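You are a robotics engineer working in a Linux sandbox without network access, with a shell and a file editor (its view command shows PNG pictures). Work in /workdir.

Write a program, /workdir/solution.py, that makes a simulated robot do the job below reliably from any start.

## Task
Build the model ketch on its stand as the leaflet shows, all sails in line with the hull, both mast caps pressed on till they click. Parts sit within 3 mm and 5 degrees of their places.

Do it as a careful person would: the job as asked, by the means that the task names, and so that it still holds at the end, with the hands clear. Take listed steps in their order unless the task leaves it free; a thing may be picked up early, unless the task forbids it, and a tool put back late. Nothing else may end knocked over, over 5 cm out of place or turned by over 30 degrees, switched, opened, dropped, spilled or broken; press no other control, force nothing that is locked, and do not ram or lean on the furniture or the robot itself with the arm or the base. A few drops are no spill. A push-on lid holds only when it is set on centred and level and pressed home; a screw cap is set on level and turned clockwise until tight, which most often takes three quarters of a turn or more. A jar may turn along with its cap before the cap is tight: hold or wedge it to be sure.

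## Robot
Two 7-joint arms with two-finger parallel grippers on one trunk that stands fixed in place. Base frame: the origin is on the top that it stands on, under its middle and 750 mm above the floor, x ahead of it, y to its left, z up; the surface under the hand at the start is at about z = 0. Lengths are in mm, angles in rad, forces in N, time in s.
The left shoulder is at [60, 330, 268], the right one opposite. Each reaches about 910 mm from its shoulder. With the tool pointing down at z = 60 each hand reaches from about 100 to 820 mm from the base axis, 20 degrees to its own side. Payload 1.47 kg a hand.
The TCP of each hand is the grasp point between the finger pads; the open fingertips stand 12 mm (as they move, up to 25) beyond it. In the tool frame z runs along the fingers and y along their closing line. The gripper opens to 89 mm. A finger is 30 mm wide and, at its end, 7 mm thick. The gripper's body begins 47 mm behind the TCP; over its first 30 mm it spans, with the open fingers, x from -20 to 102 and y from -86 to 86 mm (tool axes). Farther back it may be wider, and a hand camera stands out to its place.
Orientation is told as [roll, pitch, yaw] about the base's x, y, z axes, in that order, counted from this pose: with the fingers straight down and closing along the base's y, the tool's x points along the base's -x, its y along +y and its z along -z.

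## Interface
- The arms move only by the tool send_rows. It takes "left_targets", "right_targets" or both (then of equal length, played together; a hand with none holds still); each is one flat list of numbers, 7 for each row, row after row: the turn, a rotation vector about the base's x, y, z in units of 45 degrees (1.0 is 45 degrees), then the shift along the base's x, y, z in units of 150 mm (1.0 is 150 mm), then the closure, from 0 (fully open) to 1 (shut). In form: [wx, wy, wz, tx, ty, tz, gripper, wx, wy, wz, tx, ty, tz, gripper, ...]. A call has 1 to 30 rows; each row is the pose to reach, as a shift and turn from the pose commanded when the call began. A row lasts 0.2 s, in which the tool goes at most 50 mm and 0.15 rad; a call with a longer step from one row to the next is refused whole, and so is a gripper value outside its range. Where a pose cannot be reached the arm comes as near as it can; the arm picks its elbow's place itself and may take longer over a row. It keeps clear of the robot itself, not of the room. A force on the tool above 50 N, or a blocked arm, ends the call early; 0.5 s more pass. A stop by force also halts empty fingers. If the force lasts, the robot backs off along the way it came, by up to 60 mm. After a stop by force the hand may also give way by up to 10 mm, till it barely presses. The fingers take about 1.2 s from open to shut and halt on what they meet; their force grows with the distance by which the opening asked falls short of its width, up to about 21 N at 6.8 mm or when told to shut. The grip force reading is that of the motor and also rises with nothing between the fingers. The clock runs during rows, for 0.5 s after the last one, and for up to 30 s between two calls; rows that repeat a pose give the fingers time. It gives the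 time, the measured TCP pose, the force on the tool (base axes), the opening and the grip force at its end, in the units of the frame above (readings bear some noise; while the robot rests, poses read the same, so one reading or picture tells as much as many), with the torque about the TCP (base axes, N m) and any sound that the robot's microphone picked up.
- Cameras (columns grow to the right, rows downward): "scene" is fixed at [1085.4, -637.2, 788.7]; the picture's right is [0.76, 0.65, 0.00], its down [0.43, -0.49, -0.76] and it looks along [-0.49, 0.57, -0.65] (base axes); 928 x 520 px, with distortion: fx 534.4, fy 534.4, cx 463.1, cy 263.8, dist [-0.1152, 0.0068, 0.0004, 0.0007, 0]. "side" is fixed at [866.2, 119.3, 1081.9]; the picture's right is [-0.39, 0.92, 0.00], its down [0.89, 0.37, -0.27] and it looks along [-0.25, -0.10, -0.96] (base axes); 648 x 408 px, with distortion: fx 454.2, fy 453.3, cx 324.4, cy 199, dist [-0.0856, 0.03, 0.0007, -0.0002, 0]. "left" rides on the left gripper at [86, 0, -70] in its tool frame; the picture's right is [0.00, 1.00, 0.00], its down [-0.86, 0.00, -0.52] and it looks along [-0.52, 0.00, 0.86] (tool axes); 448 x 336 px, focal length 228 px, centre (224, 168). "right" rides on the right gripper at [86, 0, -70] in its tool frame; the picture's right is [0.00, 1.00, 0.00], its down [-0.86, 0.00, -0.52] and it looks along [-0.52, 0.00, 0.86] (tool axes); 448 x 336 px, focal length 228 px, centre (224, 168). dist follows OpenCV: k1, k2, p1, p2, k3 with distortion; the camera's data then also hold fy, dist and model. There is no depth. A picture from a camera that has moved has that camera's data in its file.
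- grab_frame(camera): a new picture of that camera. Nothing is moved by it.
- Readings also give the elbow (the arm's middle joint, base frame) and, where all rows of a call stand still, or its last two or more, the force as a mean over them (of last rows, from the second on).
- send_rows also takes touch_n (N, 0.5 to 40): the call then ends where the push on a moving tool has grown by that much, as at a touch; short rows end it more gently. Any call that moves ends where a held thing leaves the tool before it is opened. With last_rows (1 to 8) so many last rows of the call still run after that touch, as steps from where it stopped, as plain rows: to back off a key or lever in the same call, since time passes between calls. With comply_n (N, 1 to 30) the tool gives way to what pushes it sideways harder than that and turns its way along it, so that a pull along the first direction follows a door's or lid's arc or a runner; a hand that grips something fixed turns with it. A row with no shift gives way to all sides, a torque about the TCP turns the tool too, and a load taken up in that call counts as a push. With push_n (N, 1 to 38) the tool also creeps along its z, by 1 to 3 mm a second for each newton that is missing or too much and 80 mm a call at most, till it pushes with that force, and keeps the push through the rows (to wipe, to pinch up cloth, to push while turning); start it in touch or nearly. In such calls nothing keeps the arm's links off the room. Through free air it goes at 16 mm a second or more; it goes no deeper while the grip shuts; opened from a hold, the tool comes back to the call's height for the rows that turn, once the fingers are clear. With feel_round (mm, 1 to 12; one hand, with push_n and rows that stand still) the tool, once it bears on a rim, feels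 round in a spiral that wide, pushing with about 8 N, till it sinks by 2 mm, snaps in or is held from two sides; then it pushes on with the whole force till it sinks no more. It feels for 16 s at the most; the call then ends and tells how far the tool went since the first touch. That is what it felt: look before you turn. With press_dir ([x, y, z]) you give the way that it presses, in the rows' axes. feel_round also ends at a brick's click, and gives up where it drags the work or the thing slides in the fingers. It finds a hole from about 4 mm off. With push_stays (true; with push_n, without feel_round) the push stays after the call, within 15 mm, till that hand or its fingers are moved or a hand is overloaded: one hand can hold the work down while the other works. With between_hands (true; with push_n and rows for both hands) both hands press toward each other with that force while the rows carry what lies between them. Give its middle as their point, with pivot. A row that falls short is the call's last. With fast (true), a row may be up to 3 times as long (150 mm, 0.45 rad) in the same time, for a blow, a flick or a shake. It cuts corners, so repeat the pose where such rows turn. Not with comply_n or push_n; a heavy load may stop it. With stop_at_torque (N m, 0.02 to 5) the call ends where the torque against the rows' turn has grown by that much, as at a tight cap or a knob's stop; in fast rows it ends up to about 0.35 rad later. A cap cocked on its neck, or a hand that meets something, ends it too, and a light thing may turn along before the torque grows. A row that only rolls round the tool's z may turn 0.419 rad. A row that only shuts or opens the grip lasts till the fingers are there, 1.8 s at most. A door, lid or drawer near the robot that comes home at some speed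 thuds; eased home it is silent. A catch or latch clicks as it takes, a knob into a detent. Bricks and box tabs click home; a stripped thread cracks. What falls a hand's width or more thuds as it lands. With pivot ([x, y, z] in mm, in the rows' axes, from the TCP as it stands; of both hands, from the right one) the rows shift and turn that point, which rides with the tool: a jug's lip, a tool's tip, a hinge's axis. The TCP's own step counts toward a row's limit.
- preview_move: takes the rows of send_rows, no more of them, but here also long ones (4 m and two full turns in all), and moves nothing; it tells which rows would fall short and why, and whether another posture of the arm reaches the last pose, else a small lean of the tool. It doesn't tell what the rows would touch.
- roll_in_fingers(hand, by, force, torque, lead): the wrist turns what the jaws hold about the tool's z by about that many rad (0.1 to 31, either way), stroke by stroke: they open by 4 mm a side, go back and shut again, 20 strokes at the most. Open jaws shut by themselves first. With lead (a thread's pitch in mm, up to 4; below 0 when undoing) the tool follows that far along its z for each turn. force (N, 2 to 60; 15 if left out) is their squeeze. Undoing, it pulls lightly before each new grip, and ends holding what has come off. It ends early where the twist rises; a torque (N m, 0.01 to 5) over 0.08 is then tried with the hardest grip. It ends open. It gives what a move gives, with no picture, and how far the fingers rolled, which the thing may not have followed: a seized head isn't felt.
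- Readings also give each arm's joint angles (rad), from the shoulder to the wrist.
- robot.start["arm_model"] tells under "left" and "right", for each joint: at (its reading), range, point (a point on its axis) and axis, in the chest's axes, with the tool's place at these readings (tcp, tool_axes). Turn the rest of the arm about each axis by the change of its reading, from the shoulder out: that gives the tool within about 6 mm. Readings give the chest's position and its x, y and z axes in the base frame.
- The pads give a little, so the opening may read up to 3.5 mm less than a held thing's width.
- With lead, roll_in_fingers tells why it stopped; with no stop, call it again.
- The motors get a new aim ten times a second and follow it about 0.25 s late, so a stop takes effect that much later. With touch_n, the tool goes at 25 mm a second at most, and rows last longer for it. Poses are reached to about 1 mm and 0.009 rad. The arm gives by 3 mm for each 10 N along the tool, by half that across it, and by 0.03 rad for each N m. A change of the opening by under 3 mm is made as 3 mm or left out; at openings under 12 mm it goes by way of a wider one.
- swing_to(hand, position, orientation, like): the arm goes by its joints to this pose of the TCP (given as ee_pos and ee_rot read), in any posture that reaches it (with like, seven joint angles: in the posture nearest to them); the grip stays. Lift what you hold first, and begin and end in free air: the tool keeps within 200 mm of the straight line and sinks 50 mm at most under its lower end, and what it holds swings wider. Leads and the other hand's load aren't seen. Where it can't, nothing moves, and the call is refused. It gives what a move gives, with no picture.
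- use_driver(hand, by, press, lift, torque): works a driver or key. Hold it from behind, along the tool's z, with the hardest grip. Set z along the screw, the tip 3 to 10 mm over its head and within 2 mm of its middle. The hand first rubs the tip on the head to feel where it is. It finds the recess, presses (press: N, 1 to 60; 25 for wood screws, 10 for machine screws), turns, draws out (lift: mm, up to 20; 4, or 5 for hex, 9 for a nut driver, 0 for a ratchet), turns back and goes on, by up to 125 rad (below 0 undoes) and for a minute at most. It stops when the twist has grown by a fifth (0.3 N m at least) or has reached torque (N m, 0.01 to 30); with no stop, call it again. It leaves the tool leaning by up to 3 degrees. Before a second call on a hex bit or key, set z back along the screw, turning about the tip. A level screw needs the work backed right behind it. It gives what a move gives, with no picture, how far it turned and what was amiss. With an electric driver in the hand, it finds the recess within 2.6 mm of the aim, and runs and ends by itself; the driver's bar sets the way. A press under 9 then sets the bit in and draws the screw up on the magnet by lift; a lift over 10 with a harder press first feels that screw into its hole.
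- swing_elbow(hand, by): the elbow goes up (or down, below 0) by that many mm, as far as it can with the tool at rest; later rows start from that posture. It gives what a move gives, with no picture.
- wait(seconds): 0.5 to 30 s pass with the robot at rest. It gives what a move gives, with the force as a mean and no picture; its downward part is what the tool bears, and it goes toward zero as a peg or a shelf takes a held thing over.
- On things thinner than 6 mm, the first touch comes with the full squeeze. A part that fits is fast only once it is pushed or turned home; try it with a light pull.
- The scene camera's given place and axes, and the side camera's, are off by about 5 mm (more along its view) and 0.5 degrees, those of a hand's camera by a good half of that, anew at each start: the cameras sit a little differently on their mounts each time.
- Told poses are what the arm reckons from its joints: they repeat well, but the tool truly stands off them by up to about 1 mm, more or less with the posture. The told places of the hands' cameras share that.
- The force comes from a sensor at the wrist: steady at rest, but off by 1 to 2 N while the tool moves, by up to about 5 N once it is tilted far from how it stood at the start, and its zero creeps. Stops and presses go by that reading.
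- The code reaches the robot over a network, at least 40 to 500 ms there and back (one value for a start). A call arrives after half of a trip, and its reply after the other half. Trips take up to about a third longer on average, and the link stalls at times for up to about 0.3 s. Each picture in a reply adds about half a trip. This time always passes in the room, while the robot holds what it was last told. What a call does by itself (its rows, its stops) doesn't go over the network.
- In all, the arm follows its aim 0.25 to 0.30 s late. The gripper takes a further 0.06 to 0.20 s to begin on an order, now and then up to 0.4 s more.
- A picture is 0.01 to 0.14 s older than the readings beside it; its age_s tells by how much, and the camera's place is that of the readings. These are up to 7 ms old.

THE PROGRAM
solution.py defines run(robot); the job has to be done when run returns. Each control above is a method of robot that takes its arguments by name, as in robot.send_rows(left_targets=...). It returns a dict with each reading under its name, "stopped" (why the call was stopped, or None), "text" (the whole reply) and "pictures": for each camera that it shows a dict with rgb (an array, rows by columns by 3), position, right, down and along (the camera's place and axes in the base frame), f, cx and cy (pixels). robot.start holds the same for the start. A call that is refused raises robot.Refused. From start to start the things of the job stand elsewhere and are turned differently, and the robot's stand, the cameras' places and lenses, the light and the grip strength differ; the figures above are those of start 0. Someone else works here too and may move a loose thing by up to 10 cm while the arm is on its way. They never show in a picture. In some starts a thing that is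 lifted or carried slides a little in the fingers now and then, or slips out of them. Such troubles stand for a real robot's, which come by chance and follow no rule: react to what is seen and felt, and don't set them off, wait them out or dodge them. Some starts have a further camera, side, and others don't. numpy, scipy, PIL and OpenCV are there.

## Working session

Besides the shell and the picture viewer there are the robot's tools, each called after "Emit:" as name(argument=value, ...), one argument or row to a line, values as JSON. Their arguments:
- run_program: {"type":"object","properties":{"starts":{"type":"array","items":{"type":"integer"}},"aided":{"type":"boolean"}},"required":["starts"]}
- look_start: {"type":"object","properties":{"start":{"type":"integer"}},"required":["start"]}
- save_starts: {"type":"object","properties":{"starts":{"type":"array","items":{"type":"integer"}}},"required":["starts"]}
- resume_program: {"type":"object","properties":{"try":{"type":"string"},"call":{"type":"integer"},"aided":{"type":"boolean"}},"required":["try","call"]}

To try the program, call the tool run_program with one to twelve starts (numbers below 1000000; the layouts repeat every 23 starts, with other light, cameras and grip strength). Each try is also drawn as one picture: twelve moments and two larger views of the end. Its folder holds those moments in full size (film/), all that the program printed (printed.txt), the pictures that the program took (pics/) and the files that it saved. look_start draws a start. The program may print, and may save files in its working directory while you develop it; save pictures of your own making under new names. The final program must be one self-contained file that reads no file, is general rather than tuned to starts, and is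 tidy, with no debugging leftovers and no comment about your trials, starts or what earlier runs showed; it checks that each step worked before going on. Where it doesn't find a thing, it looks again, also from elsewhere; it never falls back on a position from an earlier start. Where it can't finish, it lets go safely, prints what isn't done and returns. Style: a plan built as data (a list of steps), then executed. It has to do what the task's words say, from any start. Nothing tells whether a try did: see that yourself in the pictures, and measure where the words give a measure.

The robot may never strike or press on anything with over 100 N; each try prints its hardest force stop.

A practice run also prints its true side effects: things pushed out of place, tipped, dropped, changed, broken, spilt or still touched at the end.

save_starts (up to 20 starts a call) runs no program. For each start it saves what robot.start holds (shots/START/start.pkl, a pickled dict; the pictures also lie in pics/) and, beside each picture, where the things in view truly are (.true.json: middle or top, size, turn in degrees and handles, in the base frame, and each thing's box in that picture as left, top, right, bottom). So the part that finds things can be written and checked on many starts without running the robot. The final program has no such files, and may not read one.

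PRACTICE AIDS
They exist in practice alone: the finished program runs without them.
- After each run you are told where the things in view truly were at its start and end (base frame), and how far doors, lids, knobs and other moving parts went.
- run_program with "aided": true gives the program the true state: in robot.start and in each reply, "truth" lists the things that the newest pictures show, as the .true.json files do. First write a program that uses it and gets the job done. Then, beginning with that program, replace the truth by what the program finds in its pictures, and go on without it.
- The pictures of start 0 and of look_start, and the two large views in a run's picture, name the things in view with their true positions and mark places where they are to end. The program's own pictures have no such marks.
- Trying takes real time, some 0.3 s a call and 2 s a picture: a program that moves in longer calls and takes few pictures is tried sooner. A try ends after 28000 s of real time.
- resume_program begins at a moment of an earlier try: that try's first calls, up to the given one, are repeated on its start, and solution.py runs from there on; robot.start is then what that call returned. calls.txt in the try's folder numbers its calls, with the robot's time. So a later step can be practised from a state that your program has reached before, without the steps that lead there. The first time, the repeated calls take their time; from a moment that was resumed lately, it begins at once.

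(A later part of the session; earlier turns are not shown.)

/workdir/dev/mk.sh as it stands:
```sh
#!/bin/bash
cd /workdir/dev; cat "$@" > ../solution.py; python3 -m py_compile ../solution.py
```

View /workdir/v/a.png

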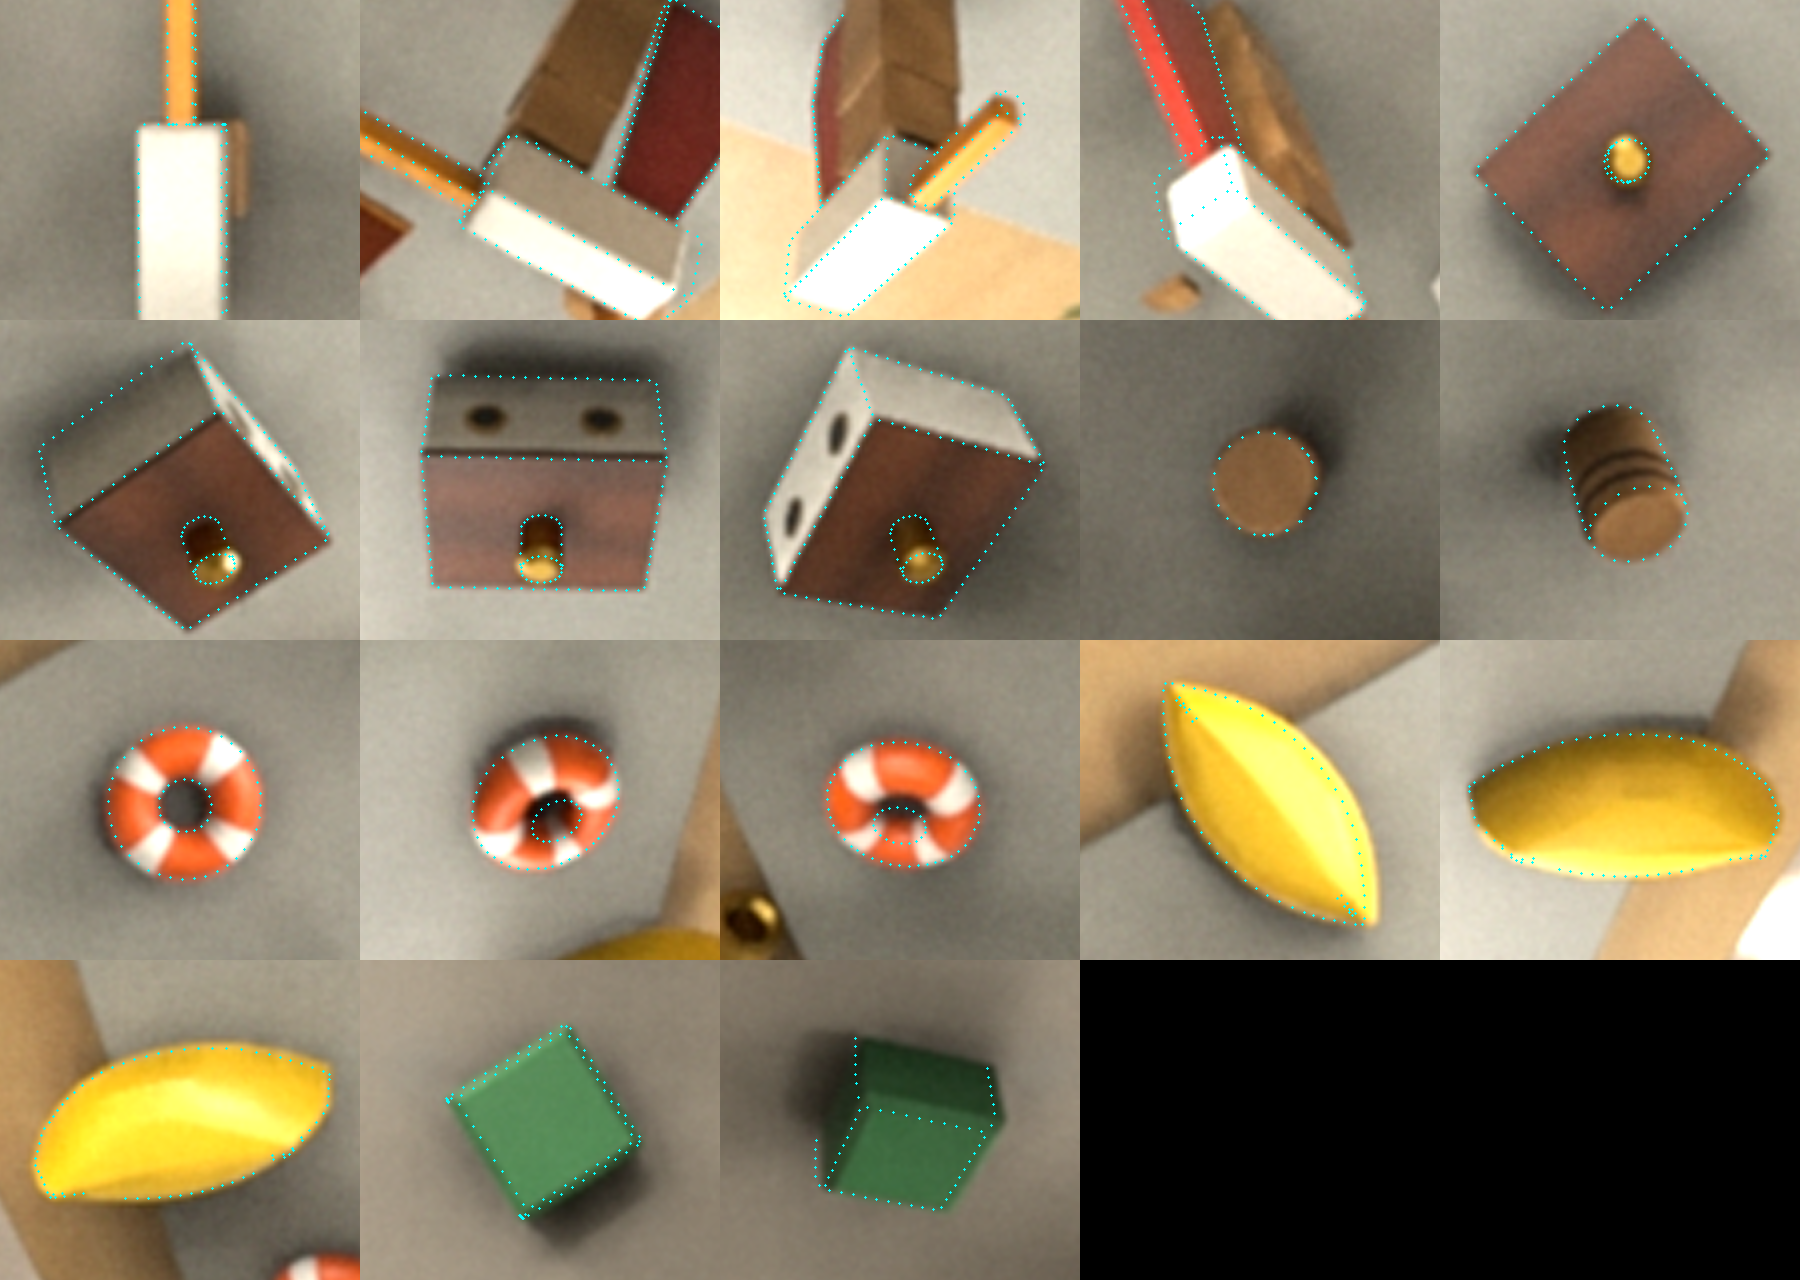

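```bash
cd /workdir; wc -l dev/*.py; cat dev/b.sh; cat dev/x.py
```

```text
   100 dev/d1.py
    64 dev/devlib.py
    16 dev/e1.py
    34 dev/e2.py
    37 dev/e3.py
    36 dev/e4.py
    47 dev/e5.py
    27 dev/geo.py
    15 dev/kin0.py
    33 dev/lib0.py
    14 dev/m1.py
    20 dev/m10.py
    22 dev/m11.py
    12 dev/m12.py
    34 dev/m13.py
    19 dev/m14.py
    16 dev/m2.py
    18 dev/m3.py
     8 dev/m4.py
    45 dev/m5.py
    20 dev/m6.py
    31 dev/m7.py
    25 dev/m8.py
    22 dev/m9.py
   123 dev/meas.py
    16 dev/old_p2.py
   228 dev/p1_core.py
   144 dev/p2_parts.py
   137 dev/p3_view.py
   109 dev/p4_fit.py
   121 dev/p5_arm.py
   244 dev/p6_plan.py
    22 dev/p7_find.py
   328 dev/p8_job.py
    15 dev/show.py
     5 dev/showlog.py
    17 dev/t1.py
    29 dev/t10.py
    22 dev/t11.py
    18 dev/t2.py
    10 dev/t3.py
    20 dev/t4.py
     8 dev/t5.py
    28 dev/t6.py
    45 dev/t7.py
    32 dev/t7lib.py
    14 dev/t8.py
    26 dev/t9.py
    16 dev/tile.py
     8 dev/x.py
  2500 total
#!/bin/bash
cd /workdir/dev; ./mk.sh p[1-8]_*.py d1.py x.py
RESUME=('015_start20','rudder');STOP='rudder'
def EXTRA(job):
    H=job.parts['blue hull'].pose
    for x in (-130,-50,50,125):
        for az,el in ((0,80),(0,45),(180,50),(-45,50),(45,50),(90 if x>0 else -90,40)): shoot(job,apply(H,(x,0,5)),az,el,150)
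    for n in ('rudder','cabin','cask','short mast','small sail','large sail','lifebuoy','dinghy','hatch','bowsprit','foresail','topsail','long mast'):
        p=job.parts[n];print(n,len(DEV['meta']))
        for az,el in ((0,85),(10,45),(120,45),(-110,45)): shoot(job,middle_of(p),az,el,135+.6*p.shape.radius)
```

```bash
cd /workdir/dev; cat p1_core.py p2_parts.py
```

```text
"""Builds the model ketch on its stand, step by step as the leaflet shows."""
import itertools
import operator
from dataclasses import dataclass, field
from functools import cache, cached_property

import cv2
import numpy as np
from scipy.spatial import ConvexHull, cKDTree
from scipy.spatial.transform import Rotation

# ---------------------------------------------------------------- frames (mm, 4 x 4 poses)

EX, EY, EZ = np.eye(3)
TOOL_DOWN = np.diag([-1.0, 1.0, -1.0, 1.0])
FAR = 20.0  # clearances are not told apart beyond this


def unit(v):
    v = np.asarray(v, float)
    return v / np.maximum(np.linalg.norm(v, axis=-1, keepdims=True), 1e-12)


def shift(x=0.0, y=0.0, z=0.0):
    pose = np.eye(4)
    pose[:3, 3] = x, y, z
    return pose


def turn(axis, degrees=None):
    """A turn about an axis; without degrees, the axis is a rotation vector in rad."""
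    vector = np.asarray(axis, float) if degrees is None else unit(axis) * np.radians(degrees)
    pose = np.eye(4)
    pose[:3, :3] = cv2.Rodrigues(vector)[0]
    return pose


def twist(d):
    """The pose for a shift (mm) and a rotation vector (degrees)."""
    return shift(*d[:3]) @ turn(np.radians(d[3:6]))


def inv(pose):
    out = np.eye(4)
    out[:3, :3] = pose[:3, :3].T
    out[:3, 3] = -pose[:3, :3].T @ pose[:3, 3]
    return out


def apply(pose, points):
    return np.asarray(points, float) @ pose[:3, :3].T + pose[:3, 3]


def rotvec(pose):
    return Rotation.from_matrix(pose[:3, :3]).as_rotvec()


def gap(a, b):
    """How far two poses are apart: mm and degrees."""
    return np.linalg.norm(a[:3, 3] - b[:3, 3]), np.degrees(np.linalg.norm(rotvec(inv(a) @ b)))


def angle(u, v):
    return np.degrees(np.arccos(np.clip(unit(u) @ unit(v), -1, 1)))


def between(a, b, s):
    pose = turn(rotvec(b @ inv(a)) * s) @ a
    pose[:3, 3] = a[:3, 3] + (b[:3, 3] - a[:3, 3]) * s
    return pose


def align(u, v):
    """The least turn that takes direction u to direction v."""
    axis = np.cross(unit(u), unit(v))
    if np.linalg.norm(axis) < 1e-6:
        axis = np.cross(u, EX if abs(unit(u)[0]) < 0.9 else EY)
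    return turn(axis, angle(u, v))


def about(point, rotation):
    return shift(*point) @ rotation @ shift(*-np.asarray(point, float))


def heading(pose):
    return np.degrees(np.arctan2(pose[1, 0], pose[0, 0]))


# ---------------------------------------------------------------- shapes

class Solid:
    """A convex body lofted through rings of corners. A flat one (one ring) is a mere outline."""

    def __init__(self, rings, colour=None, drawn=True, creased=True):
        rings = np.asarray(rings, float)
        self.colour, self.drawn = colour, drawn
        self.corners = rings.reshape(-1, 3)
        count, size = rings.shape[:2]
        ring, step = np.arange(size), (np.arange(size) + 1) % size
        ends = [unit(np.cross(r - r.mean(0), r[step] - r.mean(0)).sum(0)) for r in (rings[0], rings[-1])]
        if count == 1:
            self.planes = None
            self.edges = np.c_[ring, step]
            self.normals = np.tile(ends[0], (size, 2, 1))
            self.sharp = np.ones(size, bool)
            return
        hand = np.sign(ends[0] @ (rings[-1].mean(0) - rings[0].mean(0)))
        sides = hand * unit(np.cross(rings[1:, step] - rings[:-1], rings[1:] - rings[:-1, step]))
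        bands = np.concatenate([np.tile(-hand * ends[0], (1, size, 1)), sides, np.tile(hand * ends[1], (1, size, 1))])
        edges = [np.c_[ring, step] + k * size for k in range(count)]
        normals = [np.stack([bands[k], bands[k + 1]], 1) for k in range(count)]
        edges += [np.c_[ring, ring + size] + k * size for k in range(count - 1)]
        normals += [np.stack([sides[k], sides[k, ring - 1]], 1) for k in range(count - 1)]
        self.edges, self.normals = np.concatenate(edges), np.concatenate(normals)
        self.sharp = creased & ((self.normals[:, 0] * self.normals[:, 1]).sum(1) < 0.6)
        self.planes = np.unique(ConvexHull(self.corners).equations.round(4), axis=0)
        self.middle = (self.corners.min(0) + self.corners.max(0)) / 2
        self.radius = np.linalg.norm(self.corners - self.middle, axis=1).max()

    def depth(self, points):
        """How far points lie inside (below 0: at least so far outside)."""
        return -(points @ self.planes[:, :3].T + self.planes[:, 3]).max(1)

    def hides(self, eye, points, slack):
        """Which of the points this body hides from the eye."""
        rays = points - eye
        along = np.clip(rays @ (self.middle - eye) / (rays * rays).sum(1), 0, 1)
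        near = np.flatnonzero(np.linalg.norm(eye + rays * along[:, None] - self.middle, axis=1) < self.radius + 3)
        hidden = np.zeros(len(points), bool)
        if len(near):
            rate = rays[near] @ self.planes[:, :3].T
            rate[rate == 0] = 1e-9
            cut = -(self.planes[:, :3] @ eye + self.planes[:, 3] + slack) / rate
            enter = np.where(rate < 0, cut, 0).max(1)
            hidden[near] = enter < np.where(rate > 0, cut, 1).min(1).clip(max=1)
        return hidden


def rectangle(x0, x1, y0, y1, z):
    return [(x0, y0, z), (x1, y0, z), (x1, y1, z), (x0, y1, z)]


def circle(x, y, z, radius, corners=20):
    a = np.linspace(0, 2 * np.pi, corners, endpoint=False)
    radius = radius * 2 / (1 + np.cos(np.pi / corners))
    return np.c_[x + radius * np.cos(a), y + radius * np.sin(a), np.full(corners, z)]


def box(x0, x1, half, z0, z1, colour, y=0.0, **more):
    return Solid([rectangle(x0, x1, y - half, y + half, z) for z in (z0, z1)], colour, **more)


def lathe(x, profile, colour, y=0.0, pose=np.eye(4), **more):
    """A round body from pairs of height and radius."""
    return Solid([apply(pose, circle(x, y, z, r)) for z, r in profile], colour, **more)


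def plate(outline, half, colour, **more):
    """A plate in the plane y = 0 from pairs of x and z."""
    return Solid([[(x, y, z) for x, z in outline] for y in (-half, half)], colour, **more)


def mark(outline):
    return Solid([outline])


class Shape:
    """A rigid thing made of solids, with sample points on its edges and on its skin."""

    def __init__(self, *solids, spacing=2.0):
        self.solids, self.spacing = [s for s in solids if s.planes is not None], spacing
        self.planes = np.concatenate([s.planes for s in self.solids])
        self.first_planes = np.cumsum([0] + [len(s.planes) for s in self.solids[:-1]])
        self.corners = np.concatenate([s.corners for s in solids])
        low, high = self.corners.min(0), self.corners.max(0)
        self.middle, self.size = (low + high) / 2, high - low
        self.radius = np.linalg.norm(self.corners - self.middle, axis=1).max()
        starts = np.cumsum([0] + [len(s.corners) for s in solids])
        drawn = [(s, start) for s, start in zip(solids, starts) if s.drawn]
        edges = np.concatenate([s.edges + start for s, start in drawn])
        spans = self.corners[edges[:, 1]] - self.corners[edges[:, 0]]
        lengths = np.linalg.norm(spans, axis=1)
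        counts = np.where(lengths > 0.3, np.maximum(1, np.round(lengths / spacing)), 0).astype(int)
        owner = np.repeat(np.arange(len(edges)), counts)
        self.ends = edges[owner]
        self.share = np.concatenate([(np.arange(n) + 0.5) / max(n, 1) for n in counts])[:, None]
        self.points = self.corners[self.ends[:, 0]] + spans[owner] * self.share
        self.tangents = unit(spans)[owner]
        self.lengths = (lengths / np.maximum(counts, 1))[owner]
        self.normals = np.concatenate([s.normals for s, _ in drawn])[owner]
        self.sharp = np.concatenate([s.sharp for s, _ in drawn])[owner]

    @cached_property
    def skin(self):
        """Points all over the surface, and the solid that each belongs to."""
        pitch, points, owners = 1.5 * self.spacing, [], []
        for k, solid in enumerate(self.solids):
            found = [solid.corners]
            for triangle in solid.corners[ConvexHull(solid.corners).simplices]:
                n = int(np.ptp(triangle, axis=0).max() / pitch * 1.5) + 1
                i, j = np.triu_indices(n + 1)
                found.append(np.c_[i, j - i, n - j] @ triangle / n)
            found = np.concatenate(found)
            found = found[np.unique(np.floor(found / pitch), axis=0, return_index=True)[1]]
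            points.append(found)
            owners.append(np.full(len(found), k))
        return np.concatenate(points), np.concatenate(owners)

    def distance(self, points):
        """How near the nearest of the points comes to the shape (below 0: inside)."""
        points = points[(np.abs(points - self.middle) < self.size / 2 + FAR).all(1)]
        if not len(points):
            return FAR
        heights = self.planes[:, :3] @ points.T + self.planes[:, 3:]
        return min(FAR, np.maximum.reduceat(heights, self.first_planes).min())

    def hides(self, eye, points, slack):
        hidden = np.zeros(len(points), bool)
        for solid in self.solids:
            rest = np.flatnonzero(~hidden)
            hidden[rest] = solid.hides(eye, points[rest], slack)
        return hidden

    def outline(self, eye):
        """The edge samples that an eye at this place (in the shape's frame) sees."""
        facing = np.einsum("nij,nj->ni", self.normals, eye - self.points) > 0
        index = np.flatnonzero((facing[:, 0] != facing[:, 1]) | (self.sharp & facing[:, 0]))
        return index[~self.hides(eye, self.points[index], 0.12)]


# ---------------------------------------------------------------- the hand

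def finger_tip(opening):
    """How far the fingertips stand beyond the TCP."""
    return np.sqrt(55.0 ** 2 - (opening / 2 - 8.9) ** 2) - 30.0


def finger_poses(opening):
    return [turn(EZ, a) @ shift(0, opening / 2, finger_tip(opening)) for a in (0, 180)]


PAD = [(-13, -1.7), (13, -1.7), (14.3, -3), (14.3, -36), (13, -37.2), (-13, -37.2), (-14.3, -36), (-14.3, -3)]
FINGER = Shape(Solid([[(x, y, z) for x, z in PAD] for y in (0.1, 2.1)], creased=False),
               box(-15.4, 15.4, 2.5, -39, -1.9, None, 4.6, creased=False), box(-7.9, 7.9, 3.4, -48, -11.9, None, 10.5, creased=False),
               Solid([[(x, y, z) for y, z in ((4, -40), (14, -37), (51, -59), (43, -85), (0, -85))] for x in (-18, 18)],
                     drawn=False))
FINGER_BULK = Shape(box(-15.5, 15.5, 3.5, -45, 0, None, 3.5), *FINGER.solids[2:])
PALM = Shape(Solid([rectangle(-24, 24, -50, 50, -45), rectangle(-38, 38, -50, 50, -150)]),
             lathe(0, [(-292, 38), (-150, 38)], None),
             plate([(72, -80), (94, -60), (108, -84), (86, -101)], 15, None),
             plate([(36, -115), (78, -86), (86, -96), (36, -128)], 6, None), spacing=20)


# ---------------------------------------------------------------- the kit (x to the bow, z up, as built)

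@dataclass
class Pinch:
    """Where the pads may bear on a part, and how wide it is there."""
    point: tuple
    width: float
    across: tuple = (0, 1, 0)
    cost: float = 0.0


@dataclass(eq=False)
class Kind:
    """What is known of a part."""
    shape: Shape
    pinches: list = ()
    symmetry: int = 1  # how many turns about its z leave it the same
    entry: float = 0.0  # how far it travels from first meeting its seat till it is home
    way: tuple = (0, 0, -1)  # the direction of that travel
    holder: np.ndarray = None  # its pose in the tray's holder, if it comes in one
    draw: float = 0.0  # how far it has to be drawn up to be clear of that holder
    skews: tuple = (0,)  # by how many degrees the jaws may sit askew on it


def waterline(stern, bow, beam, transom, stem, z):
    u = np.linspace(-1, 1, 21)
    half = np.where(u < 0, beam - (beam - transom) * np.abs(u) ** 2.25, beam - (beam - stem) * np.abs(u) ** 2.6)
    side = np.c_[np.interp(u, (-1, 1), (stern, bow)), -half, np.full(21, z)]
    return np.r_[side, side[::-1] * (1, -1, 1)]


def lens(length, width, z):
    u = np.linspace(-1, 1, 13)
    side = np.c_[u * length, -0.3 - width * (1 - np.abs(u) ** 2.2), np.full(13, z)]
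    return np.r_[side, side[::-1] * (1, -1, 1)]


def mast(height):
    shape = Shape(lathe(0, [(0, 1.7), (4, 3.85), (height - 24, 3.85)], "orange"),
                  lathe(0, [(height - 24, 3.85), (height - 4, 3.85), (height, 1.7)], "white"))
    return shape, [Pinch((0, 0, height - 20), 7.7), Pinch((0, 0, height - 50), 7.7, cost=0.5)]


def sail(height, sheet, colour):
    shape = Shape(lathe(0, [(0, 6.8), (height, 6.8)], colour), mark(circle(0, 0, height, 4.3)), plate(sheet, 1.6, colour))
    return shape, [Pinch((0, 0, height - 12), 13.6), Pinch((0, 0, height - 30), 13.6, cost=0.3)]


def hull_pinches(z, width):
    return [Pinch((x, 0, z), width, cost=abs(x) / 30) for x in (0, -30, 25)]


ROUND = 24
LYING = turn(EY, 90)
RED_TOP = (-142, 154, 27, 11.9, 0.4)
RED_HULL = Shape(
    Solid([waterline(-125, 115, 9, 4, 0.4, 0), waterline(-137, 148, 23.5, 10, 0.4, 15), waterline(*RED_TOP, 25)],
          "red", drawn=False),
    mark(waterline(*RED_TOP, 25)), *[lathe(x, [(25, 3.9), (33.7, 3.9)], "brass") for x in (-70, 60)], spacing=3)
BLUE_HULL = Shape(
    Solid([waterline(*RED_TOP, -22), waterline(-155.3, 163.6, 29.2, 16.9, 2.2, 0)], "deck"),
    box(-148.5, -137.5, 5.5, 0, 12.5, "brass"), mark(rectangle(-147.3, -138.7, -4.3, 4.3, 12.5)),
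    *[lathe(x, [(0, 7.8), (24, 7.8)], "brass") for x in (-95, 50)], *[mark(circle(x, 0, 24, 5.5)) for x in (-95, 50)],
    box(-76, -48, 11, 0, 4, "teak"), lathe(-29, [(0, 2.9), (8.4, 2.9)], "teak"), box(1, 25, 5, 0, 4, "teak"),
    box(69, 83, 7, 0, 4, "teak"), box(93, 113, 4, 0, 16, "brass"), box(116, 120, 6, 0, 10.3, "brass"),
    box(128, 152, 6.5, 0, 10.4, "brass"), spacing=2.5)
RUDDER = Shape(
    box(-3, 3, 3, 0, 14.6, "orange"), box(-27.5, 7.9, 5.9, 14.6, 26, "white"), box(7.9, 31.4, 1.8, 21.4, 25.2, "orange"),
    plate([(-22.6, 14.6), (-34.7, -24.4), (-32.6, -41.3), (-11.7, -41.3), (-11.7, 14.6)], 1.9, "tan"))
BOWSPRIT = Shape(
    Solid([apply(LYING, rectangle(-w, w, -w, w, z)) for z, w in ((0, 2.7), (2, 4), (61, 4))], "orange"),
    lathe(0, [(61, 3.8), (79, 3)], "orange", pose=LYING), lathe(0, [(79, 3), (94.5, 2.5)], "white", pose=LYING))
CABIN = Shape(box(-18.3, 18.3, 15.4, 0, 19.4, "teak"), lathe(0, [(19.4, 3.2), (28, 3.2)], "brass"))
HATCH = Shape(Solid([rectangle(-w, w, -w, w, z) for z, w in ((0, 10.9), (11.8, 10.9), (14, 9.8))], "green"))
DINGHY = Shape(Solid([lens(26.4, 11.2, 0), lens(26, 10.9, 8), lens(22.9, 8.2, 13), lens(20.5, 0.4, 17)], "yellow"))
CASK = Shape(lathe(0, [(0, 7.5), (6, 7.7), (14, 7.7), (20, 7.5)], "oak"))
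BUOY = Shape(lathe(0, [(4.2 * (1 - np.cos(a)), 7.7 + 4.2 * np.sin(a)) for a in np.linspace(0, np.pi, 7)], "buoy"),
             mark(circle(0, 0, 8.4, 4)))
CAP = Shape(lathe(0, [(0, 7.1), (13.1, 7.1), (15.7, 6), (17.6, 4), (18.5, 2.4)], "brass"),
            mark(circle(0, 0, 0, 5.8)[::-1]))
FORESAIL = Shape(box(-8, 8, 2, 0, 21, "canvas"), plate([(-39.4, 23), (99.5, 17), (-39.3, 151.1)], 1.5, "canvas"))

KINDS = {
    "red hull": Kind(RED_HULL, hull_pinches(22, 54), entry=12, skews=(0, -8, 8, -16, 16, -24, 24)),
    "blue hull": Kind(BLUE_HULL, hull_pinches(-3, 57.8), entry=9, skews=(0, -8, 8, -16, 16, -24, 24)),
    "rudder": Kind(RUDDER, [Pinch((-8, 0, 21), 11.8)], entry=12.5, holder=shift(-335, -100, 45), draw=15),
    "bowsprit": Kind(BOWSPRIT, [Pinch((54, 0, 1), 8)], entry=32, way=(-1, 0, 0), holder=shift(277, -100, 14)),
    "cask": Kind(CASK, [Pinch((0, 0, 12), 15.4), Pinch((0, 0, 16), 15.4, cost=1)], ROUND, entry=8.4),
    "cabin": Kind(CABIN, [Pinch((0, 0, 11), 30.8), Pinch((0, 0, 11), 36.6, EX, 1)], 2, entry=5),
    "dinghy": Kind(DINGHY, [Pinch((0, 0, 7), 23.5), Pinch((0, 0, 6), 53, EX, 2)], 2, entry=5),
    "hatch": Kind(HATCH, [Pinch((0, 0, 8), 21.8)], 4, entry=5),
    "lifebuoy": Kind(BUOY, [Pinch((0, 0, 4.2), 23.8)], ROUND, entry=9),
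    "short mast": Kind(*mast(120), ROUND, entry=24, holder=shift(-380, -25, 0), draw=24),
    "long mast": Kind(*mast(196), ROUND, entry=24, holder=shift(410, -25, 0), draw=24),
    "small sail": Kind(*sail(80, [(-6, 11), (-83.5, 12.7), (-56.3, 106.5), (-6, 80)], "tan"), entry=96,
                       holder=shift(-245, 5, 0), draw=80),
    "large sail": Kind(*sail(94, [(-6, 12.4), (-127.6, 15), (-90, 132), (-6, 93)], "tan"), entry=172,
                       holder=shift(-220, 90, 0), draw=94),
    "topsail": Kind(*sail(63, [(-6, 3.3), (-84.1, 41), (-6, 62)], "canvas"), entry=78, holder=shift(410, 90, 0), draw=63),
    "foresail": Kind(FORESAIL, [Pinch((x, 0, z), 3) for x, z in ((15, 80), (35, 60), (-5, 100))], entry=16,
                     holder=shift(270, 10, 0), draw=16),
    "cap": Kind(CAP, [Pinch((0, 0, 8), 14.2)], ROUND, entry=12),
}

BOARD_HEIGHT = 11.0
BOARD = Shape(box(-405, 435, 170, -BOARD_HEIGHT, 0, "grey", -50), spacing=8)
STAND = Shape(box(-99.5, 99.5, 39.6, 0, 17.3, "slate"),
              *[lathe(x, [(17.3, 9.6), (30, 7.7)], "brass") for x in (-45, 45)],
              *[lathe(x, [(30, 3.4), (40.5, 3.4), (42, 2.2)], "brass") for x in (-45, 45)], spacing=3)
TRAY = Shape(*BOARD.solids, *STAND.solids, spacing=6)
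HOLDERS = Shape(
    *[lathe(x, [(0, 13), (24, 13)], "teak", -25) for x in (-380, 410)], box(-342.8, -327.2, 7.6, 0, 57, "teak", -100),
    box(256.7, 283.3, 7.4, 0, 16, "teak", 10), *[box(x - 3, x + 3, 11, 0, 10, "teak", -100) for x in (291, 335)],
    *[lathe(x, [(0, 3.8), (height, 3.8)], "teak", y, drawn=False)
      for x, y, height in ((-245, 5, 60), (-220, 90, 60), (410, 90, 50))])
LEANING = turn(EY, 63.2)
LEAFLET = Shape(Solid([apply(LEANING, rectangle(-303, 0, -210.4, 210.4, z)) for z in (-3, 0)], "white"),
                *[mark(apply(LEANING, rectangle(-98.5 - 87.6 * row, -10.9 - 87.6 * row, 100 * column, 100 * column + 100, 0.1)))
                  for row in range(3) for column in range(-2, 2) if (row + column) % 2], spacing=8)
```

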